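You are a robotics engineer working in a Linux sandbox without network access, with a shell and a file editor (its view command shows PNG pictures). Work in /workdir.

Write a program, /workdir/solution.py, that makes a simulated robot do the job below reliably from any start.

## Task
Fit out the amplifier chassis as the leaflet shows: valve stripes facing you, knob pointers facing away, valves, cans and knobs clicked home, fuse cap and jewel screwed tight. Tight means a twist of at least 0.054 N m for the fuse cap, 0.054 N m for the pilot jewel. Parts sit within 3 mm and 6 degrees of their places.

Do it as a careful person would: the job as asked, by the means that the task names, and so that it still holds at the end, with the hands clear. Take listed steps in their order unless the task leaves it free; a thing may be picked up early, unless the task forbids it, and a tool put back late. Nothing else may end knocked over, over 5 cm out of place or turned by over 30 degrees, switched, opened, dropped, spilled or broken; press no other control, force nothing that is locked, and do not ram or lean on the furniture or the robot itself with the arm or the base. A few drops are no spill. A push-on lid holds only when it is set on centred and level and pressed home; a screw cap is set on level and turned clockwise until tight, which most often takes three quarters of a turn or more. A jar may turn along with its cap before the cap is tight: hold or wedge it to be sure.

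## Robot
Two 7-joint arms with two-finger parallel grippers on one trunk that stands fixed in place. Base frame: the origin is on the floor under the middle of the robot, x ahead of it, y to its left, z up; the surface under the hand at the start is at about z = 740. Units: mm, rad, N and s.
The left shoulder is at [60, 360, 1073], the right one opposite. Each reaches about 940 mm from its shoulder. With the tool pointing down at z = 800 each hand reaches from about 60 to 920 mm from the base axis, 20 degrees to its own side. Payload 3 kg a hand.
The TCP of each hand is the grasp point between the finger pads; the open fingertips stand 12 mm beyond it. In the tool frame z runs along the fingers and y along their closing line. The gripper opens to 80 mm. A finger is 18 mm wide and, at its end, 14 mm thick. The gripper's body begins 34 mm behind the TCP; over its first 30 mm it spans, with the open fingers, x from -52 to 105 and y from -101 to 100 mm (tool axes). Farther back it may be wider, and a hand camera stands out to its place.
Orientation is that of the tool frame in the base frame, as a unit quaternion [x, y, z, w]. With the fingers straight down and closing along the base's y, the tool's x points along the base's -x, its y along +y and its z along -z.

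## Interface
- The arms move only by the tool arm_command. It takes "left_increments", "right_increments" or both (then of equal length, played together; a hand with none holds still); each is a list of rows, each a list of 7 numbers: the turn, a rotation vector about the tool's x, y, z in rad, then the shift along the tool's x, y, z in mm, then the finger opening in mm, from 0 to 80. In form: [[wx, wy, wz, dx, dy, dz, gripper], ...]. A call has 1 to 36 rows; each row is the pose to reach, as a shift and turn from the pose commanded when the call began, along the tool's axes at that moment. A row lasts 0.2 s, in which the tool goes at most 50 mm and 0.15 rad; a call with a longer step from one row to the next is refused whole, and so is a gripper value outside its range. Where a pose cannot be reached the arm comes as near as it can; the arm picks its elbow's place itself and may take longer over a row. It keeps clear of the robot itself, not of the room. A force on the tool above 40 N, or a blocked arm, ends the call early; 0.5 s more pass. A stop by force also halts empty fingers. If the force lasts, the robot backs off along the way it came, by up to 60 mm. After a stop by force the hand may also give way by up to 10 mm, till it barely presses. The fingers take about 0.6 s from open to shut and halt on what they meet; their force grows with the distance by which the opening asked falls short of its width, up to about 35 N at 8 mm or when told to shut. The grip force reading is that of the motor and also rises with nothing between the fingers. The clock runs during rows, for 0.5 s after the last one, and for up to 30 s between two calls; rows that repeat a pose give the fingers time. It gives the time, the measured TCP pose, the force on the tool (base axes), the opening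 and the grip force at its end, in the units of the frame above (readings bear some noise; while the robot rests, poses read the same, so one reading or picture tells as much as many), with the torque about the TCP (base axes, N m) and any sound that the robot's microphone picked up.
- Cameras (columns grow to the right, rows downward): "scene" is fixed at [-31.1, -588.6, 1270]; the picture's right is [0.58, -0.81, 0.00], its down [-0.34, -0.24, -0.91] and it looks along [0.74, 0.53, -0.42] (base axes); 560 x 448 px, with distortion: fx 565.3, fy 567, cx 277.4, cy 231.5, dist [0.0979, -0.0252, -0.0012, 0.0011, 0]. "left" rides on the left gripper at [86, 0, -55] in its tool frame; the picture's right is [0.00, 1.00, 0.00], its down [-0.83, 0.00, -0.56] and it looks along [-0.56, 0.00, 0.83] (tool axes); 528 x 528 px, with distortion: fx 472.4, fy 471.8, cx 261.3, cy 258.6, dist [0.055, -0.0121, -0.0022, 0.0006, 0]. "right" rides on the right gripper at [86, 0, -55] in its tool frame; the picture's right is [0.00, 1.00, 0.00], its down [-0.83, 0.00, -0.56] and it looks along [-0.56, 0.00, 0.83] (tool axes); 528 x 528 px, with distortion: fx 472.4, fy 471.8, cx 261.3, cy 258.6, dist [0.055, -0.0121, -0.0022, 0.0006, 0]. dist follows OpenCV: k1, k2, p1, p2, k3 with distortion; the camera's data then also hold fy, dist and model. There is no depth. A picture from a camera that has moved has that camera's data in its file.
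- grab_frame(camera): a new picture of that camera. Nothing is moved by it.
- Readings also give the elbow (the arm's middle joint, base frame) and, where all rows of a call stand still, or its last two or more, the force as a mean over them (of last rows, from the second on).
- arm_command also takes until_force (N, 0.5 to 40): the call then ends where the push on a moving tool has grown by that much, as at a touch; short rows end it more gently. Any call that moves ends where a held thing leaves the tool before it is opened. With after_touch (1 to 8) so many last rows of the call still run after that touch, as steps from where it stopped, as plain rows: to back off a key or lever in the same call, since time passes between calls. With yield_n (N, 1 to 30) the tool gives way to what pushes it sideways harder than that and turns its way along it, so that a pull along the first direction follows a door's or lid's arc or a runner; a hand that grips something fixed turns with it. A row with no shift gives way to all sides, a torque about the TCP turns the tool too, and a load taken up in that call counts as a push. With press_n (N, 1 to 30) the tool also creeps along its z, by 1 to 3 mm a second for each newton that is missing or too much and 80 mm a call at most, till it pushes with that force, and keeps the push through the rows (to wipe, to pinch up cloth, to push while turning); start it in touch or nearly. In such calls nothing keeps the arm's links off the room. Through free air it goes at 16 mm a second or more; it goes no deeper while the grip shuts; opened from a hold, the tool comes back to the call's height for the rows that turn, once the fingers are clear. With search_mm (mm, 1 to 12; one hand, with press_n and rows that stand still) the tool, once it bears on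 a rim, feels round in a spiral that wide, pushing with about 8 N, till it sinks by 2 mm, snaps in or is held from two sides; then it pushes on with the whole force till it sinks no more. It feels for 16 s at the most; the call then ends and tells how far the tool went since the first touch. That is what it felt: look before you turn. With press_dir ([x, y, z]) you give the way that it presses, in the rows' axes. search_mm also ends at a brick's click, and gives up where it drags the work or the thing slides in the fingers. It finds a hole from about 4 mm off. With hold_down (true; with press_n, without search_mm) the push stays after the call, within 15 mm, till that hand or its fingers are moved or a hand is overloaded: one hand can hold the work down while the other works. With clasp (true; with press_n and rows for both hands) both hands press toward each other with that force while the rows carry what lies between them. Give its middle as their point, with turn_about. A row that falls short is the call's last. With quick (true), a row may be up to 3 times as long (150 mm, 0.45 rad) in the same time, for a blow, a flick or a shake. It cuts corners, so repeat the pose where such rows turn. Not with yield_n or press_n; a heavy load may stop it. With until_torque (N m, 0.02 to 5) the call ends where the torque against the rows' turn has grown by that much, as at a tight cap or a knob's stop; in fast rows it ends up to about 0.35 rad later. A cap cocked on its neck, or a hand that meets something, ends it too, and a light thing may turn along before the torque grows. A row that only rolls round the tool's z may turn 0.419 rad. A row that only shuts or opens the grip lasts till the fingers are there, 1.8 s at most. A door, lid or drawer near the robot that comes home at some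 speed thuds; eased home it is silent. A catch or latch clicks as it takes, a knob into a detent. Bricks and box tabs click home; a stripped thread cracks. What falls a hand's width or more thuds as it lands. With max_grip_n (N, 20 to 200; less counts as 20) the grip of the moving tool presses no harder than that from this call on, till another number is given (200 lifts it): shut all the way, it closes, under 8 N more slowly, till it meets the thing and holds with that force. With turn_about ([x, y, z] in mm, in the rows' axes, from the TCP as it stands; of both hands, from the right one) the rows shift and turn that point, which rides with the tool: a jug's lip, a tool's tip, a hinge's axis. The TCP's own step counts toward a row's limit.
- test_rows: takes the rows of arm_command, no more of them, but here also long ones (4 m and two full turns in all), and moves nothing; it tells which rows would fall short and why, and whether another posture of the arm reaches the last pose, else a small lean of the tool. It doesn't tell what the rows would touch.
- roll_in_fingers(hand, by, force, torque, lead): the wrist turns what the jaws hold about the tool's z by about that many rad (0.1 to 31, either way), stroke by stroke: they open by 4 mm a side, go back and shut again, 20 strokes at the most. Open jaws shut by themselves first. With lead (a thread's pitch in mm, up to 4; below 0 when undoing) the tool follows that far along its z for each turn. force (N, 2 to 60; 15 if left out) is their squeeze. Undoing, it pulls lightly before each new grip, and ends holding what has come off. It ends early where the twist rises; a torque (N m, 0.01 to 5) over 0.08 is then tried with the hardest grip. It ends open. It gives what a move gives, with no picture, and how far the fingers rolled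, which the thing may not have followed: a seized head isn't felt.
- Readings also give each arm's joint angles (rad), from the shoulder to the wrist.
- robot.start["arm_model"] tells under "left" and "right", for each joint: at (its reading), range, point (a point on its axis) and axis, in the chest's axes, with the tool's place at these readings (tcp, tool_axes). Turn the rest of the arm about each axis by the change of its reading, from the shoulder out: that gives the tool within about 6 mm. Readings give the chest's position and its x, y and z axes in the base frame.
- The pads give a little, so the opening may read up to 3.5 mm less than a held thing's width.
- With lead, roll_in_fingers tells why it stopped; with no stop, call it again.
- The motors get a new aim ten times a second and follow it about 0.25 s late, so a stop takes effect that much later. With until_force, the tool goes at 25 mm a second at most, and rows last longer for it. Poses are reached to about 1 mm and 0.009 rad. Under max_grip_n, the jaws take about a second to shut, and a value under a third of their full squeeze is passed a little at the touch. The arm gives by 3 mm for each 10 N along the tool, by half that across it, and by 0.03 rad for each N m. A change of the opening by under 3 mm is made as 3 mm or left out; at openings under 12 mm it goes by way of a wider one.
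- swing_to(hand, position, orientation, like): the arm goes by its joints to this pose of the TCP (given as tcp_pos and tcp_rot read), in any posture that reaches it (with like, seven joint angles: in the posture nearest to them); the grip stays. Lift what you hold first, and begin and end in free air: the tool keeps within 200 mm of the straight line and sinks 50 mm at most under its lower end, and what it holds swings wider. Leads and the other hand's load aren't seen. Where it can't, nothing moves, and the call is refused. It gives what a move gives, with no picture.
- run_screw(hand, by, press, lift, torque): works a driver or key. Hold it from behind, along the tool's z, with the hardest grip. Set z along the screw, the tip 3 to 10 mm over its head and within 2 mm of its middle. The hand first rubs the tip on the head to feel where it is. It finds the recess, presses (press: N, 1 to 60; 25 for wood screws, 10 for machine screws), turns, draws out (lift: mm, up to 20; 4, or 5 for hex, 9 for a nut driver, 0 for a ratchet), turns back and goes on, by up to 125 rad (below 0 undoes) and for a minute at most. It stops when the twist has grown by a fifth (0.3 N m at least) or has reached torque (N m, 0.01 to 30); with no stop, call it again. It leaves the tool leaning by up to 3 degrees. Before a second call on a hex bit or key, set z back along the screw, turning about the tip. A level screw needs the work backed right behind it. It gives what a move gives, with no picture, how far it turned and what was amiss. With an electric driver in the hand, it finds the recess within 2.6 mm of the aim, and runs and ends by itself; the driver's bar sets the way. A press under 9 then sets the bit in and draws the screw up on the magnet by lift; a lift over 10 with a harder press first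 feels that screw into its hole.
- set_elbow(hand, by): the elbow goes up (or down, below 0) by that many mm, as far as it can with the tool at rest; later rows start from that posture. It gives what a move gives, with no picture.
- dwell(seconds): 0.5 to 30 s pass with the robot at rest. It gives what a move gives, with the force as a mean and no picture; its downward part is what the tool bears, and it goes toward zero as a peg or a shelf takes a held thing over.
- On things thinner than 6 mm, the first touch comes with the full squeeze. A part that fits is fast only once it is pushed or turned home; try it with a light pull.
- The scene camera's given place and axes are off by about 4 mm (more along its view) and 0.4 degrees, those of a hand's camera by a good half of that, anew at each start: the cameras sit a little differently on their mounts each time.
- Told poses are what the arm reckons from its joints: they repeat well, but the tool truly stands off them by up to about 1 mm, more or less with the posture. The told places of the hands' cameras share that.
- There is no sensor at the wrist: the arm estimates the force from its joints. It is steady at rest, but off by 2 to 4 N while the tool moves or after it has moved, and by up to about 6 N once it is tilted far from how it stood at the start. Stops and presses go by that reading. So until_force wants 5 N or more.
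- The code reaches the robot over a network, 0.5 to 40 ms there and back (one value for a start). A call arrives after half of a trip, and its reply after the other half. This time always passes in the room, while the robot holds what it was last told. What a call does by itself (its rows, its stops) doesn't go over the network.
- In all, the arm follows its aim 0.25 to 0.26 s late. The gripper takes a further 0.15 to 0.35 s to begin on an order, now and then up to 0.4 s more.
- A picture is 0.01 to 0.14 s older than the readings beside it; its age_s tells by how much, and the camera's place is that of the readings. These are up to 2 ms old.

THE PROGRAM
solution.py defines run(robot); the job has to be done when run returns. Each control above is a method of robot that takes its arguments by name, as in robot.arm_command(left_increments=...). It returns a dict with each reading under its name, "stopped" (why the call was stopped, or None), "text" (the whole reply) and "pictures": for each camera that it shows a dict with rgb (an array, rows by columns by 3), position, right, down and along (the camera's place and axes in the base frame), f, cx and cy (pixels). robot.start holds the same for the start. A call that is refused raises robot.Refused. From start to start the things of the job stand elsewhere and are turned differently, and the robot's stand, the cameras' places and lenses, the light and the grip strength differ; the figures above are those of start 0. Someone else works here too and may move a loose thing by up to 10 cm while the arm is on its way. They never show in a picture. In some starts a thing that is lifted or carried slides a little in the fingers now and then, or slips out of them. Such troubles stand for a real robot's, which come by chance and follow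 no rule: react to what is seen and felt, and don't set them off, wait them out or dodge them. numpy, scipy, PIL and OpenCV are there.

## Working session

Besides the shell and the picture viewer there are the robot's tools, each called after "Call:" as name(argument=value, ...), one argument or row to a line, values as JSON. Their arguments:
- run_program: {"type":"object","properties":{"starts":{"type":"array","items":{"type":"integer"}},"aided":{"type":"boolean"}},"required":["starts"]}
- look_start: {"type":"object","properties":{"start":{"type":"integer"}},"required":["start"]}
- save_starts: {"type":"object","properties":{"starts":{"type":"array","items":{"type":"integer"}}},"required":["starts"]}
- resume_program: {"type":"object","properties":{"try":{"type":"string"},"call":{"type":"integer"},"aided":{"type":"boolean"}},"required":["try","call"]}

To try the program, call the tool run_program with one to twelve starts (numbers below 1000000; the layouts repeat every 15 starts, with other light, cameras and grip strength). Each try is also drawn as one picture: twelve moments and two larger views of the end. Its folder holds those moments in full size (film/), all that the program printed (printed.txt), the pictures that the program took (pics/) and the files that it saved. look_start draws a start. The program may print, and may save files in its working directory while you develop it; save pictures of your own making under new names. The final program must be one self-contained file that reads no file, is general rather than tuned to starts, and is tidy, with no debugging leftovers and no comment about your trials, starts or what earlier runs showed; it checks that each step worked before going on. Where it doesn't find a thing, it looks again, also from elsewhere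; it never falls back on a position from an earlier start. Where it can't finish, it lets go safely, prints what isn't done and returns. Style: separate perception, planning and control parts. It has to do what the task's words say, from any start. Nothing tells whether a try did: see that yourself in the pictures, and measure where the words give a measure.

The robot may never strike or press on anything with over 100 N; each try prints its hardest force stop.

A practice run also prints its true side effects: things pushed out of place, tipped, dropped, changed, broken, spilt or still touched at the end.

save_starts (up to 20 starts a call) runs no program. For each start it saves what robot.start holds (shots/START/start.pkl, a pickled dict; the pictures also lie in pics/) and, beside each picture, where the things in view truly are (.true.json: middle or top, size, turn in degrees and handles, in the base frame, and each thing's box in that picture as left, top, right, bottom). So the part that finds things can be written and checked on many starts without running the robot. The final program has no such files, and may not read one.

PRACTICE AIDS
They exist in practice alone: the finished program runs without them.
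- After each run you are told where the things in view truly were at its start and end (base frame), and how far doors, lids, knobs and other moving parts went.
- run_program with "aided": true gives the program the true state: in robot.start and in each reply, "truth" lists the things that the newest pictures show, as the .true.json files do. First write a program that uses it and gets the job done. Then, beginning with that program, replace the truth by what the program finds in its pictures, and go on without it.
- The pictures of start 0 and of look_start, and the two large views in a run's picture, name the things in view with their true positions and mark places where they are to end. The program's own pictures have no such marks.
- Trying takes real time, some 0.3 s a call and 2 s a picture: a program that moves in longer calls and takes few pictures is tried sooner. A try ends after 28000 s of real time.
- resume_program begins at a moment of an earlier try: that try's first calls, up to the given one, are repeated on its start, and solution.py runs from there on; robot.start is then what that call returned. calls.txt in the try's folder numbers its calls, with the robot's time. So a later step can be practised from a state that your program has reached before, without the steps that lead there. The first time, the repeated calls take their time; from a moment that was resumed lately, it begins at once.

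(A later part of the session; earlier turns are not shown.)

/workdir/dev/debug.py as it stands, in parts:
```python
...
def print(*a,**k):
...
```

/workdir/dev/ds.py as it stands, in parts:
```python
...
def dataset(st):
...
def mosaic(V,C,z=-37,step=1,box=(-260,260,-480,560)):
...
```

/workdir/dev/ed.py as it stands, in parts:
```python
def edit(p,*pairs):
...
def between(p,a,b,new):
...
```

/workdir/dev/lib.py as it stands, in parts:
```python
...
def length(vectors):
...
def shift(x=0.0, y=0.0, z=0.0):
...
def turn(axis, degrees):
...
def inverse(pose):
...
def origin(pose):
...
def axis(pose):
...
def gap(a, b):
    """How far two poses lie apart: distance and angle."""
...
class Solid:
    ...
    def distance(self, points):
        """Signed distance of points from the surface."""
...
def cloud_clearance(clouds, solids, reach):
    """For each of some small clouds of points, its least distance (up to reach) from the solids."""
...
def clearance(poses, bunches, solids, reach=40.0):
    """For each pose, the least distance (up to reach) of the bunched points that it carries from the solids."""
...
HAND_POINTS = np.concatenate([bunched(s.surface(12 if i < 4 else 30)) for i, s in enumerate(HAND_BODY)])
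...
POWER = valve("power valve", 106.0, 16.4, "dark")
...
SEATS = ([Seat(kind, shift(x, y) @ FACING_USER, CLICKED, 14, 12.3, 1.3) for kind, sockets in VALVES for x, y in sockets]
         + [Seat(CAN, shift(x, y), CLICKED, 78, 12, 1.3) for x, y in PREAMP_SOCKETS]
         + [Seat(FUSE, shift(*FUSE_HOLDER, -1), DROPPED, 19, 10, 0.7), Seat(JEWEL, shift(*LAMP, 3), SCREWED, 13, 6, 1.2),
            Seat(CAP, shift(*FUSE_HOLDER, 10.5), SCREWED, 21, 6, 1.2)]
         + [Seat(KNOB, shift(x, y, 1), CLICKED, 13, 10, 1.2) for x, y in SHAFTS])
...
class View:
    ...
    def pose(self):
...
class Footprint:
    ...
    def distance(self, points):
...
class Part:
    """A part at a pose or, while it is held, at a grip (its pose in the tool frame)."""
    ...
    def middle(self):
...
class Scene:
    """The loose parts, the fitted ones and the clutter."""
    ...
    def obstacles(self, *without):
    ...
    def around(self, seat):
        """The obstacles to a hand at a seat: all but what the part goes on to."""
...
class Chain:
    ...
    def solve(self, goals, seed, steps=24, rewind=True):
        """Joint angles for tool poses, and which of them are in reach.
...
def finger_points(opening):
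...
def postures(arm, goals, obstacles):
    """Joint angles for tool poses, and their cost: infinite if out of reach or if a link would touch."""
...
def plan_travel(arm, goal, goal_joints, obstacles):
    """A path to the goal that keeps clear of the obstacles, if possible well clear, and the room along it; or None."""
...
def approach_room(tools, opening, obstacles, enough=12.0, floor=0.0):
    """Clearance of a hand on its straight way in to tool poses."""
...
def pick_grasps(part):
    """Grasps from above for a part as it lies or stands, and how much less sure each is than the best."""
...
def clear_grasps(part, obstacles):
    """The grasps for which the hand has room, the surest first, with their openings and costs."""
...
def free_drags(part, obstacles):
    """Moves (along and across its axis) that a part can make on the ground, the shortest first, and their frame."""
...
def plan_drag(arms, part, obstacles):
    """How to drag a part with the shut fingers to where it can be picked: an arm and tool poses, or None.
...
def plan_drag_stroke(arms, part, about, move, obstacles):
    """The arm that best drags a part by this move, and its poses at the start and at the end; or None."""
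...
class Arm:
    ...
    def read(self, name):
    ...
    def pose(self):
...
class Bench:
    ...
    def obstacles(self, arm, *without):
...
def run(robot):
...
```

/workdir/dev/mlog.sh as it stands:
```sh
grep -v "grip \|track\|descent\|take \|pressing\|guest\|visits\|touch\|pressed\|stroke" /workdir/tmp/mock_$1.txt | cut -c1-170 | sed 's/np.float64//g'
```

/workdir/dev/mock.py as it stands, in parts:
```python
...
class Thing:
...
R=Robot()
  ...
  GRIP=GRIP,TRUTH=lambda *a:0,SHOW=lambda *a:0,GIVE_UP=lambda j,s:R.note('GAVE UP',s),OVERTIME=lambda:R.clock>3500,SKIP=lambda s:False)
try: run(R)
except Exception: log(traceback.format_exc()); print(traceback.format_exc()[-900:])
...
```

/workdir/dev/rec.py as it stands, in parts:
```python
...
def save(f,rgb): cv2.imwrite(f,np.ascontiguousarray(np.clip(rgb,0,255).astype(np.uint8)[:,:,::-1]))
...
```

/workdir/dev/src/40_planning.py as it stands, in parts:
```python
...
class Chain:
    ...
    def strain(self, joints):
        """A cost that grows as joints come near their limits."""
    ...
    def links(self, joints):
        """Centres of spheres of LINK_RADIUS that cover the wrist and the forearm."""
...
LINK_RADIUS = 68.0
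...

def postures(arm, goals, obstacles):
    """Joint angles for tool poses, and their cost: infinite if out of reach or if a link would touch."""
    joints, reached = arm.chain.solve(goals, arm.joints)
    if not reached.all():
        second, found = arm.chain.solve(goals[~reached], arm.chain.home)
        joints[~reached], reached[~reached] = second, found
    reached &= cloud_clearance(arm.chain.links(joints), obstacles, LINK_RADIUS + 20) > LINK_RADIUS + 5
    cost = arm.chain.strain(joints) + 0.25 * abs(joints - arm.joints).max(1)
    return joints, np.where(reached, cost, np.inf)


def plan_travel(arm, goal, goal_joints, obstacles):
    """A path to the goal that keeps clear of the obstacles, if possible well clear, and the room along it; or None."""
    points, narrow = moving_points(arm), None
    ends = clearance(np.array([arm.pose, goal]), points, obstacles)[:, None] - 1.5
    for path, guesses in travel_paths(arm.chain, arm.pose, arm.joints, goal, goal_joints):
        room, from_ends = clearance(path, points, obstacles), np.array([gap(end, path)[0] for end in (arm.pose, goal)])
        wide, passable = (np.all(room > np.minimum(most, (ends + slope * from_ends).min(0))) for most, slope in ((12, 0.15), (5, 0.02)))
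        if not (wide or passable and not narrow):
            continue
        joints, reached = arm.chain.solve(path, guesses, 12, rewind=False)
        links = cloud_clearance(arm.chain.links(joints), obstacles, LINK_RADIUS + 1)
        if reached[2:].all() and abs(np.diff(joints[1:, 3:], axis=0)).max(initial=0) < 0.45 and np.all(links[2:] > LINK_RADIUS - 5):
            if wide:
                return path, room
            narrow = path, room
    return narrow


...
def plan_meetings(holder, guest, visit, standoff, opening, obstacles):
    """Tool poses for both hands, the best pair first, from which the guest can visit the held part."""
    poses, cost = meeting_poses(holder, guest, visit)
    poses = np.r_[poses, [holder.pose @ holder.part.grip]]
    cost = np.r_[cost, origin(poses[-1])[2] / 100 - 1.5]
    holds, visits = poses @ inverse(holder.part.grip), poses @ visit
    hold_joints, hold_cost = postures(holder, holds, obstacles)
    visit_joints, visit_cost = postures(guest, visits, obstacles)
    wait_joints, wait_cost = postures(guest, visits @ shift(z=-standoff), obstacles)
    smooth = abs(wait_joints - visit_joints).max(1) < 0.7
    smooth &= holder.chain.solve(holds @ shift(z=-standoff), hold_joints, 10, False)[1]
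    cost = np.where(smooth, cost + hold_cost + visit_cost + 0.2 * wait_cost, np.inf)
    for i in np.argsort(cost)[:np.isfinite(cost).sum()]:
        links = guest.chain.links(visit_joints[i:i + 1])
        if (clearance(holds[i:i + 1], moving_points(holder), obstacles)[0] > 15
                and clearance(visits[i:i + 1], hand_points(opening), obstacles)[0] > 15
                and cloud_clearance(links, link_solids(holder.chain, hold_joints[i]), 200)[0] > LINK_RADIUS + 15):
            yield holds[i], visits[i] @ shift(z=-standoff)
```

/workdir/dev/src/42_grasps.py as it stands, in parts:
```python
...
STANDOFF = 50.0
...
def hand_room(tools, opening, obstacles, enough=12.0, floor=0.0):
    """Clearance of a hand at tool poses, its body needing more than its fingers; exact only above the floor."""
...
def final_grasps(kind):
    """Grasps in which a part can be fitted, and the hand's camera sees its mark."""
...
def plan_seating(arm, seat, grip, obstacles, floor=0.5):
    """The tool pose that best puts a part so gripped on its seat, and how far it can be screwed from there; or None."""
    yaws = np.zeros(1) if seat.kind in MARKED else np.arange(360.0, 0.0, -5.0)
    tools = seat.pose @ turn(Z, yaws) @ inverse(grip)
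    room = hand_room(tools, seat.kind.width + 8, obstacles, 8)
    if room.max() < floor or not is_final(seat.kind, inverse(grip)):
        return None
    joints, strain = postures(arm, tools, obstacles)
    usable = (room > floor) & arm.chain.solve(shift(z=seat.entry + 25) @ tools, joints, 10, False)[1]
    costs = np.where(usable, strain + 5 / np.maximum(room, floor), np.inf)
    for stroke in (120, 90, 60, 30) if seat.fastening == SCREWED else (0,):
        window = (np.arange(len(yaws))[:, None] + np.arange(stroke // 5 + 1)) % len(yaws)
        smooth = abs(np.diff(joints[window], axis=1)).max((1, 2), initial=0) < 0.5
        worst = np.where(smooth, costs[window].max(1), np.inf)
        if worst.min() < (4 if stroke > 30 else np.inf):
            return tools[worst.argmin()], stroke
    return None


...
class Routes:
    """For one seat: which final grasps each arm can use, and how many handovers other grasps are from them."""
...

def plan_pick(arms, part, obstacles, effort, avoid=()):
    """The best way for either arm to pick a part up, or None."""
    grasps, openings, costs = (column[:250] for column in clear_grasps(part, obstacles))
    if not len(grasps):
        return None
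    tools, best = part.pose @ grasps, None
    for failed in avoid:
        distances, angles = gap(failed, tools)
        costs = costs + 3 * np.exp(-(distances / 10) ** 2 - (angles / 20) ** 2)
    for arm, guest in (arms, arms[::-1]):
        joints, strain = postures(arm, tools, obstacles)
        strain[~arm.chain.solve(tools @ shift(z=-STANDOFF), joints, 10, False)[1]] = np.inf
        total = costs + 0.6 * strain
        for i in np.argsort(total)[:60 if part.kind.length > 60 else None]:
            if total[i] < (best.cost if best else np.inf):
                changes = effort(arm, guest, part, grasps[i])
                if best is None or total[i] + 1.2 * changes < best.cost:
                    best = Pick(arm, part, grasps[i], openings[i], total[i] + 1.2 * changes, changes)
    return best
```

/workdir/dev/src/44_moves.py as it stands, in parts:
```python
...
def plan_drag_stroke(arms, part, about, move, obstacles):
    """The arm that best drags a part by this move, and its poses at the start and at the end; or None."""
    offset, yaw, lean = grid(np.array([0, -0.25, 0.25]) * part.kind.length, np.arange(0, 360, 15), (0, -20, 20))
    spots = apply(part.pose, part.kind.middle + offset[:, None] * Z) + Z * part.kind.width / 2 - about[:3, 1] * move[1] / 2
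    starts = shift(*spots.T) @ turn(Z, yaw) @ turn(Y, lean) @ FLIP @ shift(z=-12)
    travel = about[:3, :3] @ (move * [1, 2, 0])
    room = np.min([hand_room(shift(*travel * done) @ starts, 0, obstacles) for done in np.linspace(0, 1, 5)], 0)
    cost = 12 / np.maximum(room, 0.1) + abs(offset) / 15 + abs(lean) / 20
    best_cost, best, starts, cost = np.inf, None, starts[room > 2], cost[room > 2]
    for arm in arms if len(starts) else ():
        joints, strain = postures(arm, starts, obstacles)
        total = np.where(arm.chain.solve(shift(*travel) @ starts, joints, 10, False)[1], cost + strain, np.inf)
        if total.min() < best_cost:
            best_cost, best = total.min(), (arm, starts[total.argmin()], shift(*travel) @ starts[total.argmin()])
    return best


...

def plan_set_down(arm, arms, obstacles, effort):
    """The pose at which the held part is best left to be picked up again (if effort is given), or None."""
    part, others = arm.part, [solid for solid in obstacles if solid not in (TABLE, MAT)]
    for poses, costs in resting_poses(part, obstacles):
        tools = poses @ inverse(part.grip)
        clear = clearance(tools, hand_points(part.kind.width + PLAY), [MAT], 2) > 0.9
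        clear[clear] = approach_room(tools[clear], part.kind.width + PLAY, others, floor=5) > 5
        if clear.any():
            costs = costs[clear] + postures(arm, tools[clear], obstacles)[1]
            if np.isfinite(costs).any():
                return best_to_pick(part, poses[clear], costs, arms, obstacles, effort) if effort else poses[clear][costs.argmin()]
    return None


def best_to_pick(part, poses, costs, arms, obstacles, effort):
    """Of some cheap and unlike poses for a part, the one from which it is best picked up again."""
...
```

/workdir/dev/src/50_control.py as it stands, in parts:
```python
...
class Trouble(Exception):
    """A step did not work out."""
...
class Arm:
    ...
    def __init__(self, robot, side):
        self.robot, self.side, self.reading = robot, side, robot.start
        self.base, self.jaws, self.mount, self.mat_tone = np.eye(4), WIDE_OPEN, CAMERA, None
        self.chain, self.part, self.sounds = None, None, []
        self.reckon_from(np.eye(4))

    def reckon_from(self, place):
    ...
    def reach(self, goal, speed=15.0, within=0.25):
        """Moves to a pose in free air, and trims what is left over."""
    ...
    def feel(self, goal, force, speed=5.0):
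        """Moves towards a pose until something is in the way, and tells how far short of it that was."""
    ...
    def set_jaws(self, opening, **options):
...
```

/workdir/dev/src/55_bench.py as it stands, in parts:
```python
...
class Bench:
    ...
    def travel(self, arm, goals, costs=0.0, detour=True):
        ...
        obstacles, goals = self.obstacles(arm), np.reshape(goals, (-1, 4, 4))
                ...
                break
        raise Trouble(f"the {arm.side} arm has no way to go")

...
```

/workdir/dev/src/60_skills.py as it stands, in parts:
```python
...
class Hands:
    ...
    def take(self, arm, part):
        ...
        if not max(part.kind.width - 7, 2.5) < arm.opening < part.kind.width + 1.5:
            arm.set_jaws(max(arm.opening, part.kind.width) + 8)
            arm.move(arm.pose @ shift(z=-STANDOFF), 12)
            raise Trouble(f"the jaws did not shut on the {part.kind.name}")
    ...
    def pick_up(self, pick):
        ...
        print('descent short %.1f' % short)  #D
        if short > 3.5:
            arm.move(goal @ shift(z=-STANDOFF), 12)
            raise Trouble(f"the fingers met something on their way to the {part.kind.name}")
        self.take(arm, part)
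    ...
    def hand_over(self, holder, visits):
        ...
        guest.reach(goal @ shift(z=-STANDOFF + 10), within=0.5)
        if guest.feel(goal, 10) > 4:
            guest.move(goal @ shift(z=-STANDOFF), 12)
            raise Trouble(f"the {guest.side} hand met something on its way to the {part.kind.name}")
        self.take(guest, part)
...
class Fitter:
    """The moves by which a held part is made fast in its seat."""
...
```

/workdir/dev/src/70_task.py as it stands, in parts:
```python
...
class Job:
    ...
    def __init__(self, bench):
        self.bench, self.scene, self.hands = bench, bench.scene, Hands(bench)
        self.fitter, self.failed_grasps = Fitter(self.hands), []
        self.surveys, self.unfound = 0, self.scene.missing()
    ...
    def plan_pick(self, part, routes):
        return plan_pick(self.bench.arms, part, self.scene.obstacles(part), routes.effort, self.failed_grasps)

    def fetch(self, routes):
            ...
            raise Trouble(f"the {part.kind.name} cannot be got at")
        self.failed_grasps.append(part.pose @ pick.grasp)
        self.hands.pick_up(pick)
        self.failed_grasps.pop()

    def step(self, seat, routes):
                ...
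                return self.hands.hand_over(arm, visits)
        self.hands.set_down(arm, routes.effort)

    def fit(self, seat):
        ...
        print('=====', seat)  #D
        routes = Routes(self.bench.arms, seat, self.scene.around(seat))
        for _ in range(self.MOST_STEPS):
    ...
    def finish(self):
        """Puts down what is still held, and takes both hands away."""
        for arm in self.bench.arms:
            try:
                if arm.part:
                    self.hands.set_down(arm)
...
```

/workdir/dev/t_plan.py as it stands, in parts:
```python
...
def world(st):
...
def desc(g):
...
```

```bash
cd /workdir/dev; cat ../tmp/m.txt; bash mlog.sh 0_0 | tail -n 32; bash mlog.sh 1_0 | tail -n 16
```

```text
[359 659] PICK ('right', 's14 p105 r107', (55.1), 'cost 2.6 effort 1.1')
[390 709] SEATED screening can at (-10, 140) agree 0.50 off [ 0.1  0.2 -0.2] tilt 0.0 yaw 0.0
[390 709] ===== screening can at (-10, 60)
[395 723] PICK ('right', 's34 p90 r133', (55.1), 'cost 2.5 effort 1.1')
[426 773] SEATED screening can at (-10, 60) agree 0.50 off [ 0.5  0.2 -0.1] tilt 0.0 yaw 0.0
[426 773] ===== mains fuse at (-10, -150)
[431 783] PICK ('right', 's30 p0 r150', (20.0), 'cost 1.5 effort 0.0')
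[447 806] SEATED mains fuse at (-10, -150) agree 0.50 off [ 0.  -0.2 -0.2] tilt 0.0 yaw 0.0
[447 806] ===== pilot jewel at (-72, -150)
[451 813] PICK ('right', 's12 p0 r180', (24.7), 'cost 3.4 effort 0.0')
[521 937] SEATED pilot jewel at (-72, -150) agree 0.50 off [ 0.  0. -0.] tilt 0.0 yaw 0.0
[521 937] ===== fuse cap at (-10, -150)
[525 942] PICK ('right', 's23 p0 r180', (29.3), 'cost 2.6 effort 0.0')
[643 1120] SEATED fuse cap at (-10, -150) agree 0.50 off [ 0.1 -0.3  0.2] tilt 0.0 yaw 0.0
[643 1120] ===== pointer knob at (-72, 155)
[647 1127] PICK ('right', 's13 p0 r120', (36.3), 'cost 2.4 effort 0.0')
[667 1166] PICK ('right', 's13 p0 r120', (36.3), 'cost 1.2 effort 0.0')
[686 1196] SEATED pointer knob at (-72, 155) agree 0.50 off [-0.1  0.1  0.1] tilt 0.0 yaw 1.7
[686 1196] ===== pointer knob at (-72, 97)
[690 1206] PICK ('right', 's13 p0 r0', (36.3), 'cost 1.2 effort 0.0')
[708 1231] SEATED pointer knob at (-72, 97) agree 0.50 off [-0.   0.   0.2] tilt 0.0 yaw -1.1
[708 1231] ===== pointer knob at (-72, 39)
[713 1246] PICK ('left', 's14 p-52 r23', (36.3), 'cost 5.8 effort 2.0')
[721 1258] detour left
[733 1286] PICK ('left', 's13 p0 r-120', (36.3), 'cost 1.2 effort 0.0')
[751 1311] SEATED pointer knob at (-72, 39) agree 0.50 off [-0.5  0.3  0. ] tilt 0.0 yaw 1.7
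[751 1311] ===== pointer knob at (-72, -19)
[757 1330] PICK ('right', 's6 p90 r178', (36.3), 'cost 8.9 effort 4.5')
[777 1368] PICK ('left', 's15 p-62 r-2', (36.3), 'cost 5.9 effort 2.0')
[797 1411] PICK ('right', 's13 p12 r-150', (36.3), 'cost 1.4 effort 0.0')
[815 1435] SEATED pointer knob at (-72, -19) agree 0.50 off [-0.  -0.4  0.2] tilt 0.0 yaw -0.0
[816 1439] All parts are fitted.
[875 1531] DRAG ('right', array([-169.8, -394.1,  -30.7]), array([-164.5, -404.8,  -30.7]))
[876 1532] pointer knob at (-72, -19): the right arm has no way to go
[880 1540] PICK None
[880 1540] DRAG ('right', array([-170.2, -394. ,  -30.8]), array([-165.1, -404.9,  -30.8]))
[881 1542] pointer knob at (-72, -19): the right arm has no way to go
[885 1550] PICK None
[885 1550] DRAG ('right', array([-170.1, -394.4,  -31.2]), array([-165. , -405.3,  -31.2]))
[886 1553] pointer knob at (-72, -19): the right arm has no way to go
[890 1561] PICK None
[890 1561] DRAG ('right', array([-170. , -394.4,  -30.2]), array([-164.8, -405.2,  -30.2]))
[891 1562] pointer knob at (-72, -19): the right arm has no way to go
[895 1570] PICK None
[895 1570] DRAG ('right', array([-169.6, -393.9,  -30.6]), array([-164.4, -404.7,  -30.6]))
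[896 1573] pointer knob at (-72, -19): the right arm has no way to go
[896 1573]    !! GAVE UP pointer knob at (-72, -19)
[897 1576] Not done: pointer knob at (-72, -19)
```

```bash
cd /workdir/dev; cat ../tmp/m.txt; cat > t_k.py <<'EOF'
from t_plan import *
arms,sc=world(1); arms=arms[::-1]
part=min(sc.loose,key=lambda p:length(p.middle[:2]-[-165,-394])); print(part.middle,axis(part.pose),origin(inverse(arms[0].base)))
ob=sc.obstacles(part)
for s in ob:
    d=s.distance(part.middle[None])[0]
    if d<60: print(type(s).__name__,s.bounds.round().tolist(),round(d,1))
g,o,c=clear_grasps(part,ob); print(len(g),c[:5])
if len(g): j,e=postures(arms[0],part.pose@g,ob); print(np.isfinite(e).sum(),j[:3]); print(arms[0].chain.solve(part.pose@g,arms[0].joints)[1].sum())
C,V,T=dataset(1); im=mosaic(V,C,-55,0.6,(-260,-60,-560,-300)); save('../tmp/m.png',im)
EOF
rm -f ../tmp/m.png; python3 t_k.py
```

```text
[-170.07 -394.19  -53.73] [-0.43  0.9  -0.03] [504.01 -21.69 806.15]
Solid [[-203.0, -1500.0, -110.0], [600.0, 1500.0, -65.0]] 11.3
Solid [[-172.0, -380.0, -65.0], [358.0, 380.0, -53.0]] 14.2
Footprint [[-152.0, -611.0, -65.0], [288.0, 593.0, -56.0]] 46.1
Footprint [[-150.0, -595.0, -65.0], [126.0, 593.0, -50.0]] 46.1
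Footprint [[-150.0, -591.0, -65.0], [124.0, -427.0, -46.0]] 48.3
Footprint [[-150.0, -587.0, -65.0], [30.0, -427.0, -10.0]] 52.1
Solid [[-157.0, -356.0, -53.0], [-136.0, -331.0, -30.0]] 42.9
0 []
```

View /workdir/tmp/m.png

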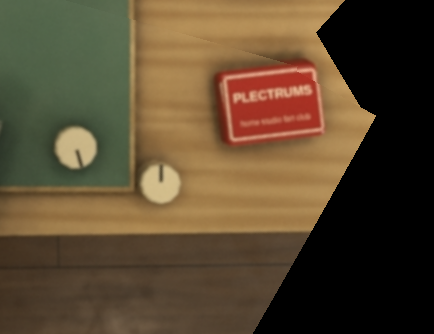

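```bash
cd /workdir/dev; cat ../tmp/m.txt; cat > t_k.py <<'EOF'
from t_plan import *
arms,sc=world(1); arms=arms[::-1]
part=min(sc.loose,key=lambda p:length(p.middle[:2]-[-165,-394])); sc.loose=[part]
ob=sc.obstacles(part)
arm,s,e=plan_drag(arms,part,ob); print(s.round(2))
goal=shift(z=22)@s; arm.jaws=0; ob=sc.obstacles()
j,c=postures(arm,goal[None],ob); print(j,c,arm.joints,origin(arm.pose))
print(postures(arm,s[None],ob)); print(arm.chain.low,arm.chain.high)
print(plan_travel(arm,goal,j[0],ob) is not None)
EOF
python3 t_k.py; grep -n "no way" -B12 ../tmp/mock_1_0.txt | head -40 | cut -c1-200
```

```text
[[   0.      1.      0.   -170.07]
 [   0.94   -0.     -0.34 -390.08]
 [  -0.34    0.     -0.94  -31.3 ]
 [   0.      0.      0.      1.  ]]
[[ 0.92  1.14  0.43  1.18 -0.41  0.58 -0.22]] [0.39] [ 0.24 -0.06  0.09  2.15  0.01  1.04  0.33] [ 49.14 207.62 258.67]
(array([[ 0.94,  1.19,  0.42,  1.15, -0.41,  0.56, -0.23]]), array([0.44]))
[-2.71 -1.58 -2.71  0.7  -2.71 -0.46 -3.55] [2.71 1.58 2.71 2.99 2.71 3.   1.98]
True
263-[700 1194] track agree 0.50 colour 0.30 moved [-0.5  0.1  0.3]
264-[702 1197] descent short 0.0
265-[703 1199] take left pointer knob opening 21.3
266-[705 1200] grip left agree 0.50 moved [-0.2 -0.3  0.3] 1.9 deg s13 p-2 r-120
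267-[707 1205] grip left agree 0.50 moved [-0.4 -0.  -0.2] 0.0 deg s13 p-2 r-120
268-[710 1209] touch at 7.0 nudge (0, 0) [0. 0. 0.]
269-[711 1211]    pressing [0. 0. 0.] [0.0, 0.0, 0.0]
270-[712 1213] pressed 0 to 0.0 ['heard: snap'] [0. 0. 0.]
271-[715 1216] SEATED pointer knob at (-72, 39) agree 0.50 off [ 0.3 -0.3 -0.2] tilt 0.0 yaw 0.3
272-[715 1216] ===== pointer knob at (-72, -19)
273-[720 1227] PICK None
274-[720 1227] DRAG ('right', array([-170.5, -393.8,  -30.2]), array([-165.3, -404.6,  -30.2]))
275:[721 1229] pointer knob at (-72, -19): the right arm has no way to go
276-[725 1237] PICK None
277-[725 1237] DRAG ('right', array([-165.5, -392. ,  -30.6]), array([-181.6, -406.3,  -30.6]))
278:[726 1239] pointer knob at (-72, -19): the right arm has no way to go
279-[730 1246] PICK None
280-[730 1246] DRAG ('right', array([-170.6, -394. ,  -30.1]), array([-165.4, -404.9,  -30.1]))
281:[731 1247] pointer knob at (-72, -19): the right arm has no way to go
282-[735 1255] PICK None
283-[735 1255] DRAG ('right', array([-165.3, -391.8,  -30.3]), array([-181.6, -406.1,  -30.3]))
284:[736 1257] pointer knob at (-72, -19): the right arm has no way to go
285-[740 1265] PICK None
286-[740 1265] DRAG ('right', array([-169.7, -393.9,  -30.9]), array([-164.7, -404.8,  -30.9]))
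287:[741 1267] pointer knob at (-72, -19): the right arm has no way to go
288-[745 1274] PICK None
289-[745 1274] DRAG ('right', array([-165.2, -391.8,  -30.7]), array([-181.4, -406.2,  -30.7]))
290:[746 1276] pointer knob at (-72, -19): the right arm has no way to go
291-[750 1284] PICK None
292-[750 1284] DRAG ('right', array([-170. , -394.1,  -30.9]), array([-164.9, -404.9,  -30.9]))
293:[751 1286] pointer knob at (-72, -19): the right arm has no way to go
294-[755 1294] PICK None
295-[755 1294] DRAG ('right', array([-169.8, -394.4,  -30.6]), array([-164.6, -405.2,  -30.6]))
296:[756 1295] pointer knob at (-72, -19): the right arm has no way to go
297-[760 1303] PICK None
298-[760 1303] DRAG ('right', array([-165.3, -392.1,  -30.7]), array([-181.5, -406.5,  -30.7]))
299:[761 1305] pointer knob at (-72, -19): the right arm has no way to go
300-[765 1313] PICK None
301-[765 1313] DRAG ('right', array([-165.4, -391.9,  -30.5]), array([-181.6, -406.3,  -30.5]))
302:[766 1316] pointer knob at (-72, -19): the right arm has no way to go
```

```bash
cd /workdir/dev; python3 - <<'EOF'
s=open('mock.py').read()
s=s.replace("try: run(R)","""import os
if os.environ.get('KEEP'):
    keep=min(R.things,key=lambda t:length(t.middle[:2]-eval(os.environ['KEEP']))); open_seat=[q for q in SEATS if q.kind is keep.kind][-1]; done=[q for q in SEATS if q is not open_seat]
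    done=done[:SEATS.index(open_seat)]
    R.things=[keep]+[Thing(q.kind,q.pose) for q in done]
    for t,q in zip(R.things[1:],done): t.seat=q
    _i=Scene.__init__
    def init(self): _i(self); self.fitted={q:Part(q.kind,q.pose) for q in done}
    Scene.__init__=init; lib.SKIP=lambda q:q is not open_seat
    exec(os.environ.get('EXEC',''))
try: run(R)""")
open('mock.py','w').write(s)
EOF
cat > /tmp/x.py <<'EOF'
_p=lib.postures
def P(arm,goals,ob):
    j,c=_p(arm,goals,ob)
    if len(goals)==1 and not np.isfinite(c[0]): print('POST',goals[0].round(2),np.round(j,2).tolist(),arm.chain.solve(goals,arm.joints)[1],arm.chain.solve(goals,arm.chain.home)[1],np.round(arm.joints,2).tolist()); sys.exit()
    return j,c
lib.postures=P
EOF
KEEP="-165,-394" EXEC="exec(open('/tmp/x.py').read())" timeout 200 python3 mock.py 1 7; bash mlog.sh 1_7
```

```text
POST [[  0.    1.    0.  -72. ]
 [  1.   -0.   -0.2 -18.4]
 [ -0.2   0.   -1.   16.9]
 [  0.    0.    0.    1. ]] [[0.4, 0.37, 0.33, 2.3, -0.44, 0.68, -3.61]] [False] [False] [-0.22, -0.64, -0.14, 2.72, -0.09, 1.05, -0.28]
[48 70] ===== pointer knob at (-72, -19)
```

```bash
cd /workdir/dev; sed -i 's/if len(goals)==1 and/if sys._getframe(1).f_code.co_name=="travel" and len(goals)==1 and/' /tmp/x.py; KEEP="-165,-394" EXEC="exec(open('/tmp/x.py').read())" timeout 200 python3 mock.py 1 7; bash mlog.sh 1_7; grep -l "fitted\|Not done" ../tmp/mock_*_0.txt
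```

```text
POST [[  -0.3    1.     0.  -170. ]
 [   1.     0.3    0.  -394.1]
 [   0.     0.    -1.    -8.9]
 [   0.     0.     0.     1. ]] [[-0.13, 0.02, -0.05, 2.99, 0.02, 0.03, 1.12]] [False] [False] [-0.09, -0.04, -0.06, 2.91, -0.17, 0.51, -1.62]
[48 70] ===== pointer knob at (-72, -19)
[53 79] PICK None
[53 79] DRAG ('right', array([-170. , -394.1,  -30.9]), array([-164.9, -405. ,  -30.9]))
../tmp/mock_0_0.txt
../tmp/mock_1_0.txt
../tmp/mock_2_0.txt
../tmp/mock_3_0.txt
../tmp/mock_4_0.txt
```

```bash
cd /workdir/dev; python3 - <<'EOF'
from ed import *
between('40_planning.py','def postures(','def plan_travel(','''def postures(arm, goals, obstacles, *onward):
    """Joint angles for tool poses, and their cost, which is higher near poses that have failed before.

    It is infinite if a link would touch, or if the goal or the onward poses that go with it are out of reach."""
    joints, reached = arm.chain.solve(goals, arm.joints)
    if not reached.all():
        second, found = arm.chain.solve(goals[~reached], arm.chain.home)
        joints[~reached], reached[~reached] = second, found
    for poses in onward:
        reached &= arm.chain.solve(poses, joints, 10, rewind=False)[1]
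    reached &= cloud_clearance(arm.chain.links(joints), obstacles, LINK_RADIUS + 20) > LINK_RADIUS + 5
    cost = arm.chain.strain(joints) + 0.25 * abs(joints - arm.joints).max(1)
    for failed in arm.failed:
        distances, angles = gap(failed, goals)
        cost += 4 * np.exp(-(distances / 70) ** 2 - (angles / 20) ** 2)
    return joints, np.where(reached, cost, np.inf)


''')
between('40_planning.py','    hold_joints, hold_cost = postures','    for i in np.argsort(cost)[:np.isfinite(cost).sum()]:\n        links','''    hold_joints, hold_cost = postures(holder, holds, obstacles, holds @ shift(z=-standoff))
    visit_joints, visit_cost = postures(guest, visits, obstacles, visits @ shift(z=-standoff))
    cost = cost + hold_cost + 1.2 * visit_cost
''')
edit('42_grasps.py',('''    joints, strain = postures(arm, tools, obstacles)
    usable = (room > floor) & arm.chain.solve(shift(z=seat.entry + 25) @ tools, joints, 10, False)[1]
    costs = np.where(usable, strain''','''    joints, strain = postures(arm, tools, obstacles, shift(z=seat.entry + 25) @ tools)
    costs = np.where(room > floor, strain'''),
("effort, avoid=()):","effort):"),
('''    for failed in avoid:
        distances, angles = gap(failed, tools)
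        costs = costs + 3 * np.exp(-(distances / 10) ** 2 - (angles / 20) ** 2)
''',''),
('''        joints, strain = postures(arm, tools, obstacles)
        strain[~arm.chain.solve(tools @ shift(z=-STANDOFF), joints, 10, False)[1]] = np.inf
        total = costs + 0.6 * strain
''','''        total = costs + 0.6 * postures(arm, tools, obstacles, tools @ shift(z=-STANDOFF), shift(z=STANDOFF) @ tools)[1]
'''))
edit('44_moves.py',('''        joints, strain = postures(arm, starts, obstacles)
        total = np.where(arm.chain.solve(shift(*travel) @ starts, joints, 10, False)[1], cost + strain, np.inf)
''','''        total = cost + postures(arm, starts, obstacles, shift(z=STANDOFF) @ starts, shift(*travel) @ starts)[1]
'''),
('''            costs = costs[clear] + postures(arm, tools[clear], obstacles)[1]
''','''            poses, tools = poses[clear], tools[clear]
            costs = costs[clear] + postures(arm, tools, obstacles, shift(z=STANDOFF) @ tools, tools @ shift(z=-STANDOFF))[1]
'''),("best_to_pick(part, poses[clear], costs, arms, obstacles, effort) if effort else poses[clear][costs.argmin()]","best_to_pick(part, poses, costs, arms, obstacles, effort) if effort else poses[costs.argmin()]"))
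edit('50_control.py',("self.chain, self.part, self.sounds = None, None, []\n","self.chain, self.part, self.sounds = None, None, []\n        self.failed = []        # poses at which steps for the present seat have gone wrong\n"))
edit('55_bench.py',('''        raise Trouble(f"the {arm.side} arm has no way to go")''','''        if len(goals) == 1:
            arm.failed.append(goals[0])
        raise Trouble(f"the {arm.side} arm has no way to go")'''))
edit('60_skills.py',('''            arm.set_jaws(max(arm.opening, part.kind.width) + 8)
''','''            arm.failed.append(arm.pose)
            arm.set_jaws(max(arm.opening, part.kind.width) + 8)
'''),('''        if short > 3.5:
''','''        if short > 3.5:
            arm.failed.append(goal)
'''),('''        if guest.feel(goal, 10) > 4:
''','''        if guest.feel(goal, 10) > 4:
            guest.failed.append(goal)
'''))
edit('70_task.py',("self.fitter, self.failed_grasps = Fitter(self.hands), []","self.fitter = Fitter(self.hands)"),("routes.effort, self.failed_grasps)","routes.effort)"),
('''        self.failed_grasps.append(part.pose @ pick.grasp)
        self.hands.pick_up(pick)
        self.failed_grasps.pop()
''','''        self.hands.pick_up(pick)
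'''),('''        routes = Routes(''','''        for arm in self.bench.arms:
            arm.failed.clear()
        routes = Routes('''))
EOF
cat > t_k.py <<'EOF'
from t_plan import *
arms,sc=world(0); arms=arms[::-1]
for seat in SEATS[:10]: sc.fitted[seat]=Part(seat.kind,seat.pose)
sc.loose=[]
for seat in SEATS[10:12]:
    g=inverse(final_grasps(seat.kind)[0]); yaws=np.arange(360.,0,-10); tools=seat.pose@turn(Z,yaws)@inverse(g)
    print(seat); print(hand_room(tools,seat.kind.width+8,sc.around(seat),8,-9).round(0)); print(postures(arms[0],tools,sc.around(seat))[1].round(1)); print(plan_seating(arms[0],seat,g,sc.around(seat))[1])
    sc.fitted[seat]=Part(seat.kind,seat.pose)
EOF
python3 build.py lib; python3 t_k.py; cat ../tmp/m.txt;  tail -qn1 ../tmp/mock_*_0.txt
```

```text
pilot jewel at (-72, -150)
[ 7.  7. -8. -6. -7. -4.  7.  0. -1.  1. -1.  0.  6.  7.  7.  7.  7.  7.  7.  7. -8. -6. -7. -4.  7.  0. -1.  1. -1. -4. -8. -8.  2.  7.  7.  7.]
[0.8 0.7 0.7 0.6 0.6 0.5 0.5 0.4 0.4 0.3 0.3 0.3 0.2 0.2 0.1 0.1 0.1 0.1 0.1 0.2 0.2 0.2 0.3 0.4 0.6 0.8 1.2 inf inf inf inf 1.9 1.5 1.2 1.  0.9]
60
fuse cap at (-10, -150)
[-13. -13.  -5.  -8. -12. -11. -12.  -0.  -0.   1.  -0.  -0.   1.   4.   5.   8.  -5. -13. -13. -13.  -5.  -8. -12. -11. -12.  -0.  -4.  -4.  -4.  -0.  -1. -17. -16.  -9.  -5. -13.]
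[0.8 0.7 0.7 0.6 0.6 0.5 0.5 0.4 0.4 0.4 0.3 0.3 0.2 0.2 0.2 0.2 0.2 0.2 0.2 0.2 0.2 0.2 0.3 0.4 0.5 0.7 1.1 inf inf inf inf inf 1.6 1.3 1.  0.9]
30
[816 1439] All parts are fitted.
[897 1576] Not done: pointer knob at (-72, -19)
[318 527] Not done: power valve at (62, -84), rectifier valve at (-10, -56), preamp valve at (-10, 140), preamp valve at (-10, 60), screening can at (-10, 140), screening can at (-10, 60), mains fuse at (-10, -150), pilot jewel at (-72, -150), fuse cap at (-10, -150), pointer knob at (-72, 155), pointer knob at (-72, 97), pointer knob at (-72, 39), pointer knob at (-72, -19)
[175 406] Not done: power valve at (62, -84), rectifier valve at (-10, -56), preamp valve at (-10, 140), preamp valve at (-10, 60), screening can at (-10, 140), screening can at (-10, 60), mains fuse at (-10, -150), pilot jewel at (-72, -150), fuse cap at (-10, -150), pointer knob at (-72, 155), pointer knob at (-72, 97), pointer knob at (-72, 39), pointer knob at (-72, -19)
[826 1406] All parts are fitted.
[843 1493] grip right agree 0.50 moved [-0.3 -0.6 -0.4] 0.6 deg s9 p91 r176
[386 666] ===== screening can at (-10, 140)
```

```bash
cd /workdir/dev; bash mlog.sh 2_0 | sed -n '/===== power valve at (62, -84)/,$p' | head -24; bash mlog.sh 3_0 | sed -n '/===== power valve at (62, -84)/,$p' | head -10;  bash mlog.sh 5_0 | tail -22; grep -h '!!' ../tmp/mock_*_0.txt | cut -c1-150
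```

```text
[173 306] ===== power valve at (62, -84)
[177 313] PICK None
[177 313] DRAG None
[177 313] power valve at (62, -84): the power valve cannot be got at
[181 320] PICK None
[181 320] DRAG None
[181 320] power valve at (62, -84): the power valve cannot be got at
[185 326] PICK None
[185 326] DRAG None
[185 326] power valve at (62, -84): the power valve cannot be got at
[189 333] PICK None
[189 333] DRAG None
[189 333] power valve at (62, -84): the power valve cannot be got at
[193 339] PICK None
[193 339] DRAG None
[193 339] power valve at (62, -84): the power valve cannot be got at
[197 345] PICK None
[197 345] DRAG None
[197 345] power valve at (62, -84): the power valve cannot be got at
[201 351] PICK None
[201 351] DRAG None
[201 351] power valve at (62, -84): the power valve cannot be got at
[205 357] PICK None
[205 357] DRAG None
[142 256] ===== power valve at (62, -84)
[146 266] PICK ('left', 's87 p-90 r0', (46.8), 'cost 3.8 effort 2.1')
[162 303]    !! collision right -7.5 [-141.4 -115.7  101.8]
[171 311] power valve at (62, -84): the left arm has no way to go
[172 314] meet: the left arm has no way to go
[172 314] meet: the left arm has no way to go
[172 314] meet: the left arm has no way to go
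[172 314] meet: the left arm has no way to go
[172 314] meet: the left arm has no way to go
[172 314] meet: the left arm has no way to go
[631 1089] PICK ('left', 's13 p0 r120', (36.3), 'cost 1.3 effort 0.0')
[650 1124] SEATED pointer knob at (-72, 155) agree 0.50 off [ 0.  -0.1 -0. ] tilt 0.0 yaw -0.7
[650 1124] ===== pointer knob at (-72, 97)
[655 1139] PICK ('right', 's6 p90 r179', (36.3), 'cost 6.7 effort 4.5')
[674 1170] PICK ('right', 's15 p-62 r-1', (36.3), 'cost 5.9 effort 2.0')
[694 1210] PICK ('right', 's13 p0 r0', (36.3), 'cost 1.3 effort 0.0')
[713 1241] SEATED pointer knob at (-72, 97) agree 0.50 off [ 0.1 -0.3 -0.1] tilt 0.0 yaw -0.1
[713 1241] ===== pointer knob at (-72, 39)
[718 1256] PICK ('left', 's6 p90 r-103', (36.3), 'cost 9.4 effort 4.5')
[739 1297] PICK ('right', 's15 p-62 r77', (36.3), 'cost 5.9 effort 2.0')
[758 1330] PICK ('right', 's13 p0 r-120', (36.3), 'cost 1.7 effort 0.0')
[777 1362] SEATED pointer knob at (-72, 39) agree 0.50 off [0.2 0.  0. ] tilt 0.0 yaw -0.3
[777 1362] ===== pointer knob at (-72, -19)
[781 1370] PICK None
[781 1370] DRAG ('left', array([-137.1, -389.7,  -30.9]), array([-151.5, -411.3,  -30.9]))
[794 1401] PICK ('left', 's6 p-90 r-2', (31.3), 'cost 10.0 effort 4.5')
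[813 1436] PICK ('left', 's13 p-62 r-2', (36.3), 'cost 5.8 effort 2.5')
[833 1476] PICK ('right', 's9 p90 r176', (36.3), 'cost 6.8 effort 4.5')
[853 1517] PICK ('left', 's15 p-62 r-3', (36.3), 'cost 5.8 effort 2.0')
[873 1556] PICK ('right', 's13 p0 r180', (36.3), 'cost 1.1 effort 0.0')
[891 1578] SEATED pointer knob at (-72, -19) agree 0.50 off [-0.3 -0.4  0.1] tilt 0.0 yaw -1.1
[892 1582] All parts are fitted.
[896 1573]    !! GAVE UP pointer knob at (-72, -19)
[317 522]    !! GAVE UP power valve at (62, -84)
[162 303]    !! collision right -7.5 [-141.4 -115.7  101.8]
[175 406]    !! GAVE UP power valve at (62, -84)
```

```bash
cd /workdir/dev; sed -n '/===== power valve at (62, -84)/,$p' ../tmp/mock_3_0.txt | head -22 | cut -c1-170; cat > t_k.py <<'EOF'
from t_plan import *
arms,sc=world(2); arms=arms[::-1]
for part in sc.loose:
    if part.kind is POWER: print(part.middle,axis(part.pose),len(clear_grasps(part,sc.obstacles(part))[0]))
C,V,T=dataset(2); im=mosaic(V,C,-40,1.2,(-260,300,-100,560)); save('../tmp/m.png',im)
EOF
rm -f ../tmp/m.png; python3 t_k.py
```

```text
[142 256] ===== power valve at (62, -84)
[146 266] PICK ('left', 's87 p-90 r0', np.float64(46.8), 'cost 3.8 effort 2.1')
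[149 273] track agree 0.50 colour 0.30 moved [ 0.7  0.  -0.7]
[151 276] descent short 0.0
[152 277] take left power valve opening 31.799999999999997
[154 279] grip left agree 0.50 moved [ 0.  -0.2 -0.2] 0.4 deg s87 p-90 r0
[154 279] visits ['s24 p90 r0', 's24 p135 r0', 's24 p135 r45']
[158 288] grip left agree 0.50 moved [ 0.2  0.5 -0.3] 0.3 deg s87 p-91 r0
[159 288] guest s24 p90 r0 agree 0.50 moved [-0.1 -0.  -0.1]
[159 288] visits ['s24 p90 r0', 's24 p90 r45', 's24 p135 r0']
[162 303]    !! collision right -7.5 [-141.4 -115.7  101.8]
[164 303] grip left agree 0.50 moved [-0.2 -0.1 -0.1] 0.4 deg s87 p-91 r31
[165 303] guest s24 p90 r0 agree 0.50 moved [-0.1  0.4 -0.8]
[168 307] take right power valve opening 31.799999999999997
[171 311] power valve at (62, -84): the left arm has no way to go
[171 311] visits ['s87 p0 r-38', 's87 p0 r38', 's87 p0 r0']
[172 314] meet: the left arm has no way to go
[172 314] meet: the left arm has no way to go
[172 314] meet: the left arm has no way to go
[172 314] meet: the left arm has no way to go
[172 314] meet: the left arm has no way to go
[172 314] meet: the left arm has no way to go
[110.05 288.2  -36.63] [-0.99 -0.14  0.  ] 101
[-135.61   23.81  -36.12] [-0.54 -0.84 -0.01] 149
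[  3.7  319.72 -36.49] [0.28 0.96 0.  ] 74
[107.55 216.89 -36.68] [-0.94  0.35  0.  ] 0
```

View /workdir/tmp/m.png

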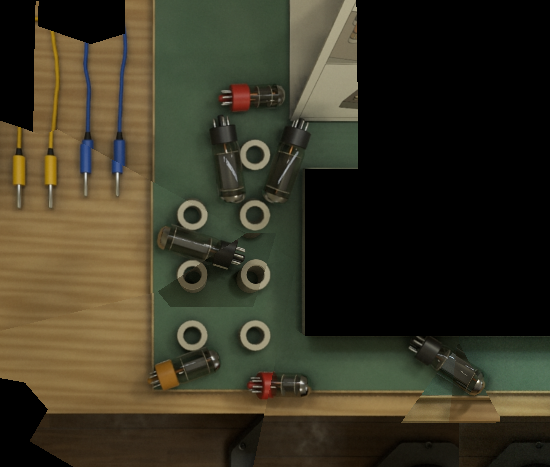

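```bash
cd /workdir/dev; cat > t_k.py <<'EOF'
from t_plan import *
arms,sc=world(2); arms=arms[::-1]
part=min(sc.loose,key=lambda p:length(p.middle[:2]-[107,217])); sc.loose=[p for p in sc.loose if p.kind is not POWER or p is part]
for seat in SEATS[:3]: sc.fitted[seat]=Part(seat.kind,seat.pose)
ob=sc.obstacles(part); moves,about=free_drags(part,ob); print(about[:3,:3].round(2))
for m in moves:
    print(m.round(),clear_grasps(Part(part.kind,shift(*about[:3,:3]@m)@part.pose),ob)[2].min(initial=np.inf).round(1),plan_drag_stroke(arms,part,about,m*min(1,13/max(abs(m[1]),1e-6)),ob) is not None)
EOF
python3 t_k.py;  cat ../tmp/m.txt;  tail -qn1 ../tmp/mock_*_0.txt | cut -c1-100
```

```text
[[-0.94 -0.35  0.  ]
 [ 0.35 -0.94  0.  ]
 [ 0.    0.    1.  ]]
[816 1439] All parts are fitted.
[897 1576] Not done: pointer knob at (-72, -19)
[318 527] Not done: power valve at (62, -84), rectifier valve at (-10, -56), preamp valve at (-10, 1
[175 406] Not done: power valve at (62, -84), rectifier valve at (-10, -56), preamp valve at (-10, 1
[826 1406] All parts are fitted.
[892 1582] All parts are fitted.
[529 927] Not done: pilot jewel at (-72, -150), fuse cap at (-10, -150), pointer knob at (-72, 155),
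[199 337] ===== power valve at (62, -84)
[85 156] ===== power valve at (62, 28)
```

```bash
cd /workdir/dev; cat > t_k.py <<'EOF'
from t_plan import *
arms,sc=world(2); arms=arms[::-1]
part=min(sc.loose,key=lambda p:length(p.middle[:2]-[107,217])); sc.loose=[p for p in sc.loose if p.kind is not POWER or p is part]
for seat in SEATS[:3]: sc.fitted[seat]=Part(seat.kind,seat.pose)
ob=sc.obstacles(part); g,d=pick_grasps(part); T=part.pose@g
print(origin(part.pose))
room=approach_room(T,part.kind.width+5,ob,7,-20)
for i in np.argsort(-room)[:8]:
    why=[(s.bounds.mean(0).round().tolist(),b,n,round(clearance(T[i:i+1]@shift(z=-b),P,[s],3)[0],1)) for s in ob for b in (0,22,50) for n,P in (('f',finger_points(38)),('b',HAND_POINTS)) if clearance(T[i:i+1]@shift(z=-b),P,[s],3)[0]<2]
    print(desc(g[i]),T[i][2,1].round(2),room[i].round(1),why)
EOF
python3 t_k.py | sed 's/np.float64//g' | cut -c1-330; bash mlog.sh 6_0 | sed -n '/===== pilot/,$p' | head -12
```

```text
[157.28 198.57 -36.69]
s24 p-90 0.0 -3 [([260.0, 0.0, 62.0], 0, 'b', (-1.2)), ([62.0, 155.0, 29.0], 0, 'b', (-3.0)), ([62.0, 155.0, 29.0], 22, 'b', (-2.9)), ([62.0, 155.0, 29.0], 50, 'b', (-2.9))]
s24 p-90 0.0 -3 [([260.0, 0.0, 62.0], 0, 'b', (-0.1)), ([62.0, 155.0, 29.0], 0, 'b', (-3.0)), ([62.0, 155.0, 29.0], 22, 'b', (-2.9)), ([62.0, 155.0, 29.0], 50, 'b', (-2.2))]
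s24 p-90 0.0 -3 [([260.0, 0.0, 62.0], 0, 'b', (-2.6)), ([-2.0, 0.0, -27.0], 0, 'b', (1.5)), ([62.0, 155.0, 29.0], 0, 'b', (-3.0)), ([62.0, 155.0, 29.0], 22, 'b', (-3.0)), ([62.0, 155.0, 29.0], 50, 'b', (-2.9))]
s38 p-90 -0.64 -5 [([198.0, 0.0, -88.0], 0, 'b', (-4.7)), ([93.0, 0.0, -59.0], 0, 'f', (-5.0)), ([93.0, 0.0, -59.0], 0, 'b', (-4.4)), ([93.0, 0.0, -59.0], 22, 'b', (0.2)), ([62.0, 155.0, 29.0], 0, 'b', (-0.5)), ([114.0, 255.0, -45.0], 0, 'f', (-5.4)), ([114.0, 255.0, -45.0], 22, 'f', (-4.4)), ([182.0, 291.0, -36.0], 22, 'b', (1.
s24 p-90 -0.17 -5 [([93.0, 0.0, -59.0], 0, 'f', (1.5)), ([260.0, 0.0, 62.0], 0, 'b', (-2.3)), ([62.0, 155.0, 29.0], 0, 'b', (-4.4)), ([62.0, 155.0, 29.0], 22, 'b', (-3.1))]
s94 p-90 -0.64 -5 [([198.0, 0.0, -88.0], 0, 'b', (-4.7)), ([93.0, 0.0, -59.0], 0, 'f', (-5.0)), ([93.0, 0.0, -59.0], 0, 'b', (-4.4)), ([93.0, 0.0, -59.0], 22, 'b', (0.2)), ([62.0, 155.0, 32.0], 0, 'b', (-3.6))]
s94 p90 0.64 -5 [([198.0, 0.0, -88.0], 0, 'b', (-4.7)), ([93.0, 0.0, -59.0], 0, 'f', (-5.0)), ([93.0, 0.0, -59.0], 0, 'b', (-4.4)), ([93.0, 0.0, -59.0], 22, 'b', (0.2)), ([62.0, 155.0, 32.0], 0, 'b', (-3.6))]
s24 p-90 -0.17 -5 [([260.0, 0.0, 62.0], 0, 'b', (-0.1)), ([62.0, 155.0, 29.0], 0, 'b', (-4.1)), ([62.0, 155.0, 29.0], 22, 'b', (-2.8))]
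[492 860] ===== pilot jewel at (-72, -150)
[496 870] PICK None
[496 870] DRAG ('right', array([  94.2, -424.1,  -33.9]), array([  63.2, -409.3,  -33.9]))
[508 894] PICK None
[508 894] DRAG ('right', array([  67.6, -418.7,  -33.3]), array([  49.2, -426.7,  -33.3]))
[521 918] PICK ('right', 's7 p90 r104', (33.7), 'cost 7.1 effort 4.5')
[529 927] pilot jewel at (-72, -150): there is no room to set the pilot jewel down
[529 927] pilot jewel at (-72, -150): there is no room to set the pilot jewel down
[529 927] pilot jewel at (-72, -150): there is no room to set the pilot jewel down
[529 927] pilot jewel at (-72, -150): there is no room to set the pilot jewel down
[529 927] pilot jewel at (-72, -150): there is no room to set the pilot jewel down
[529 927] pilot jewel at (-72, -150): there is no room to set the pilot jewel down
```

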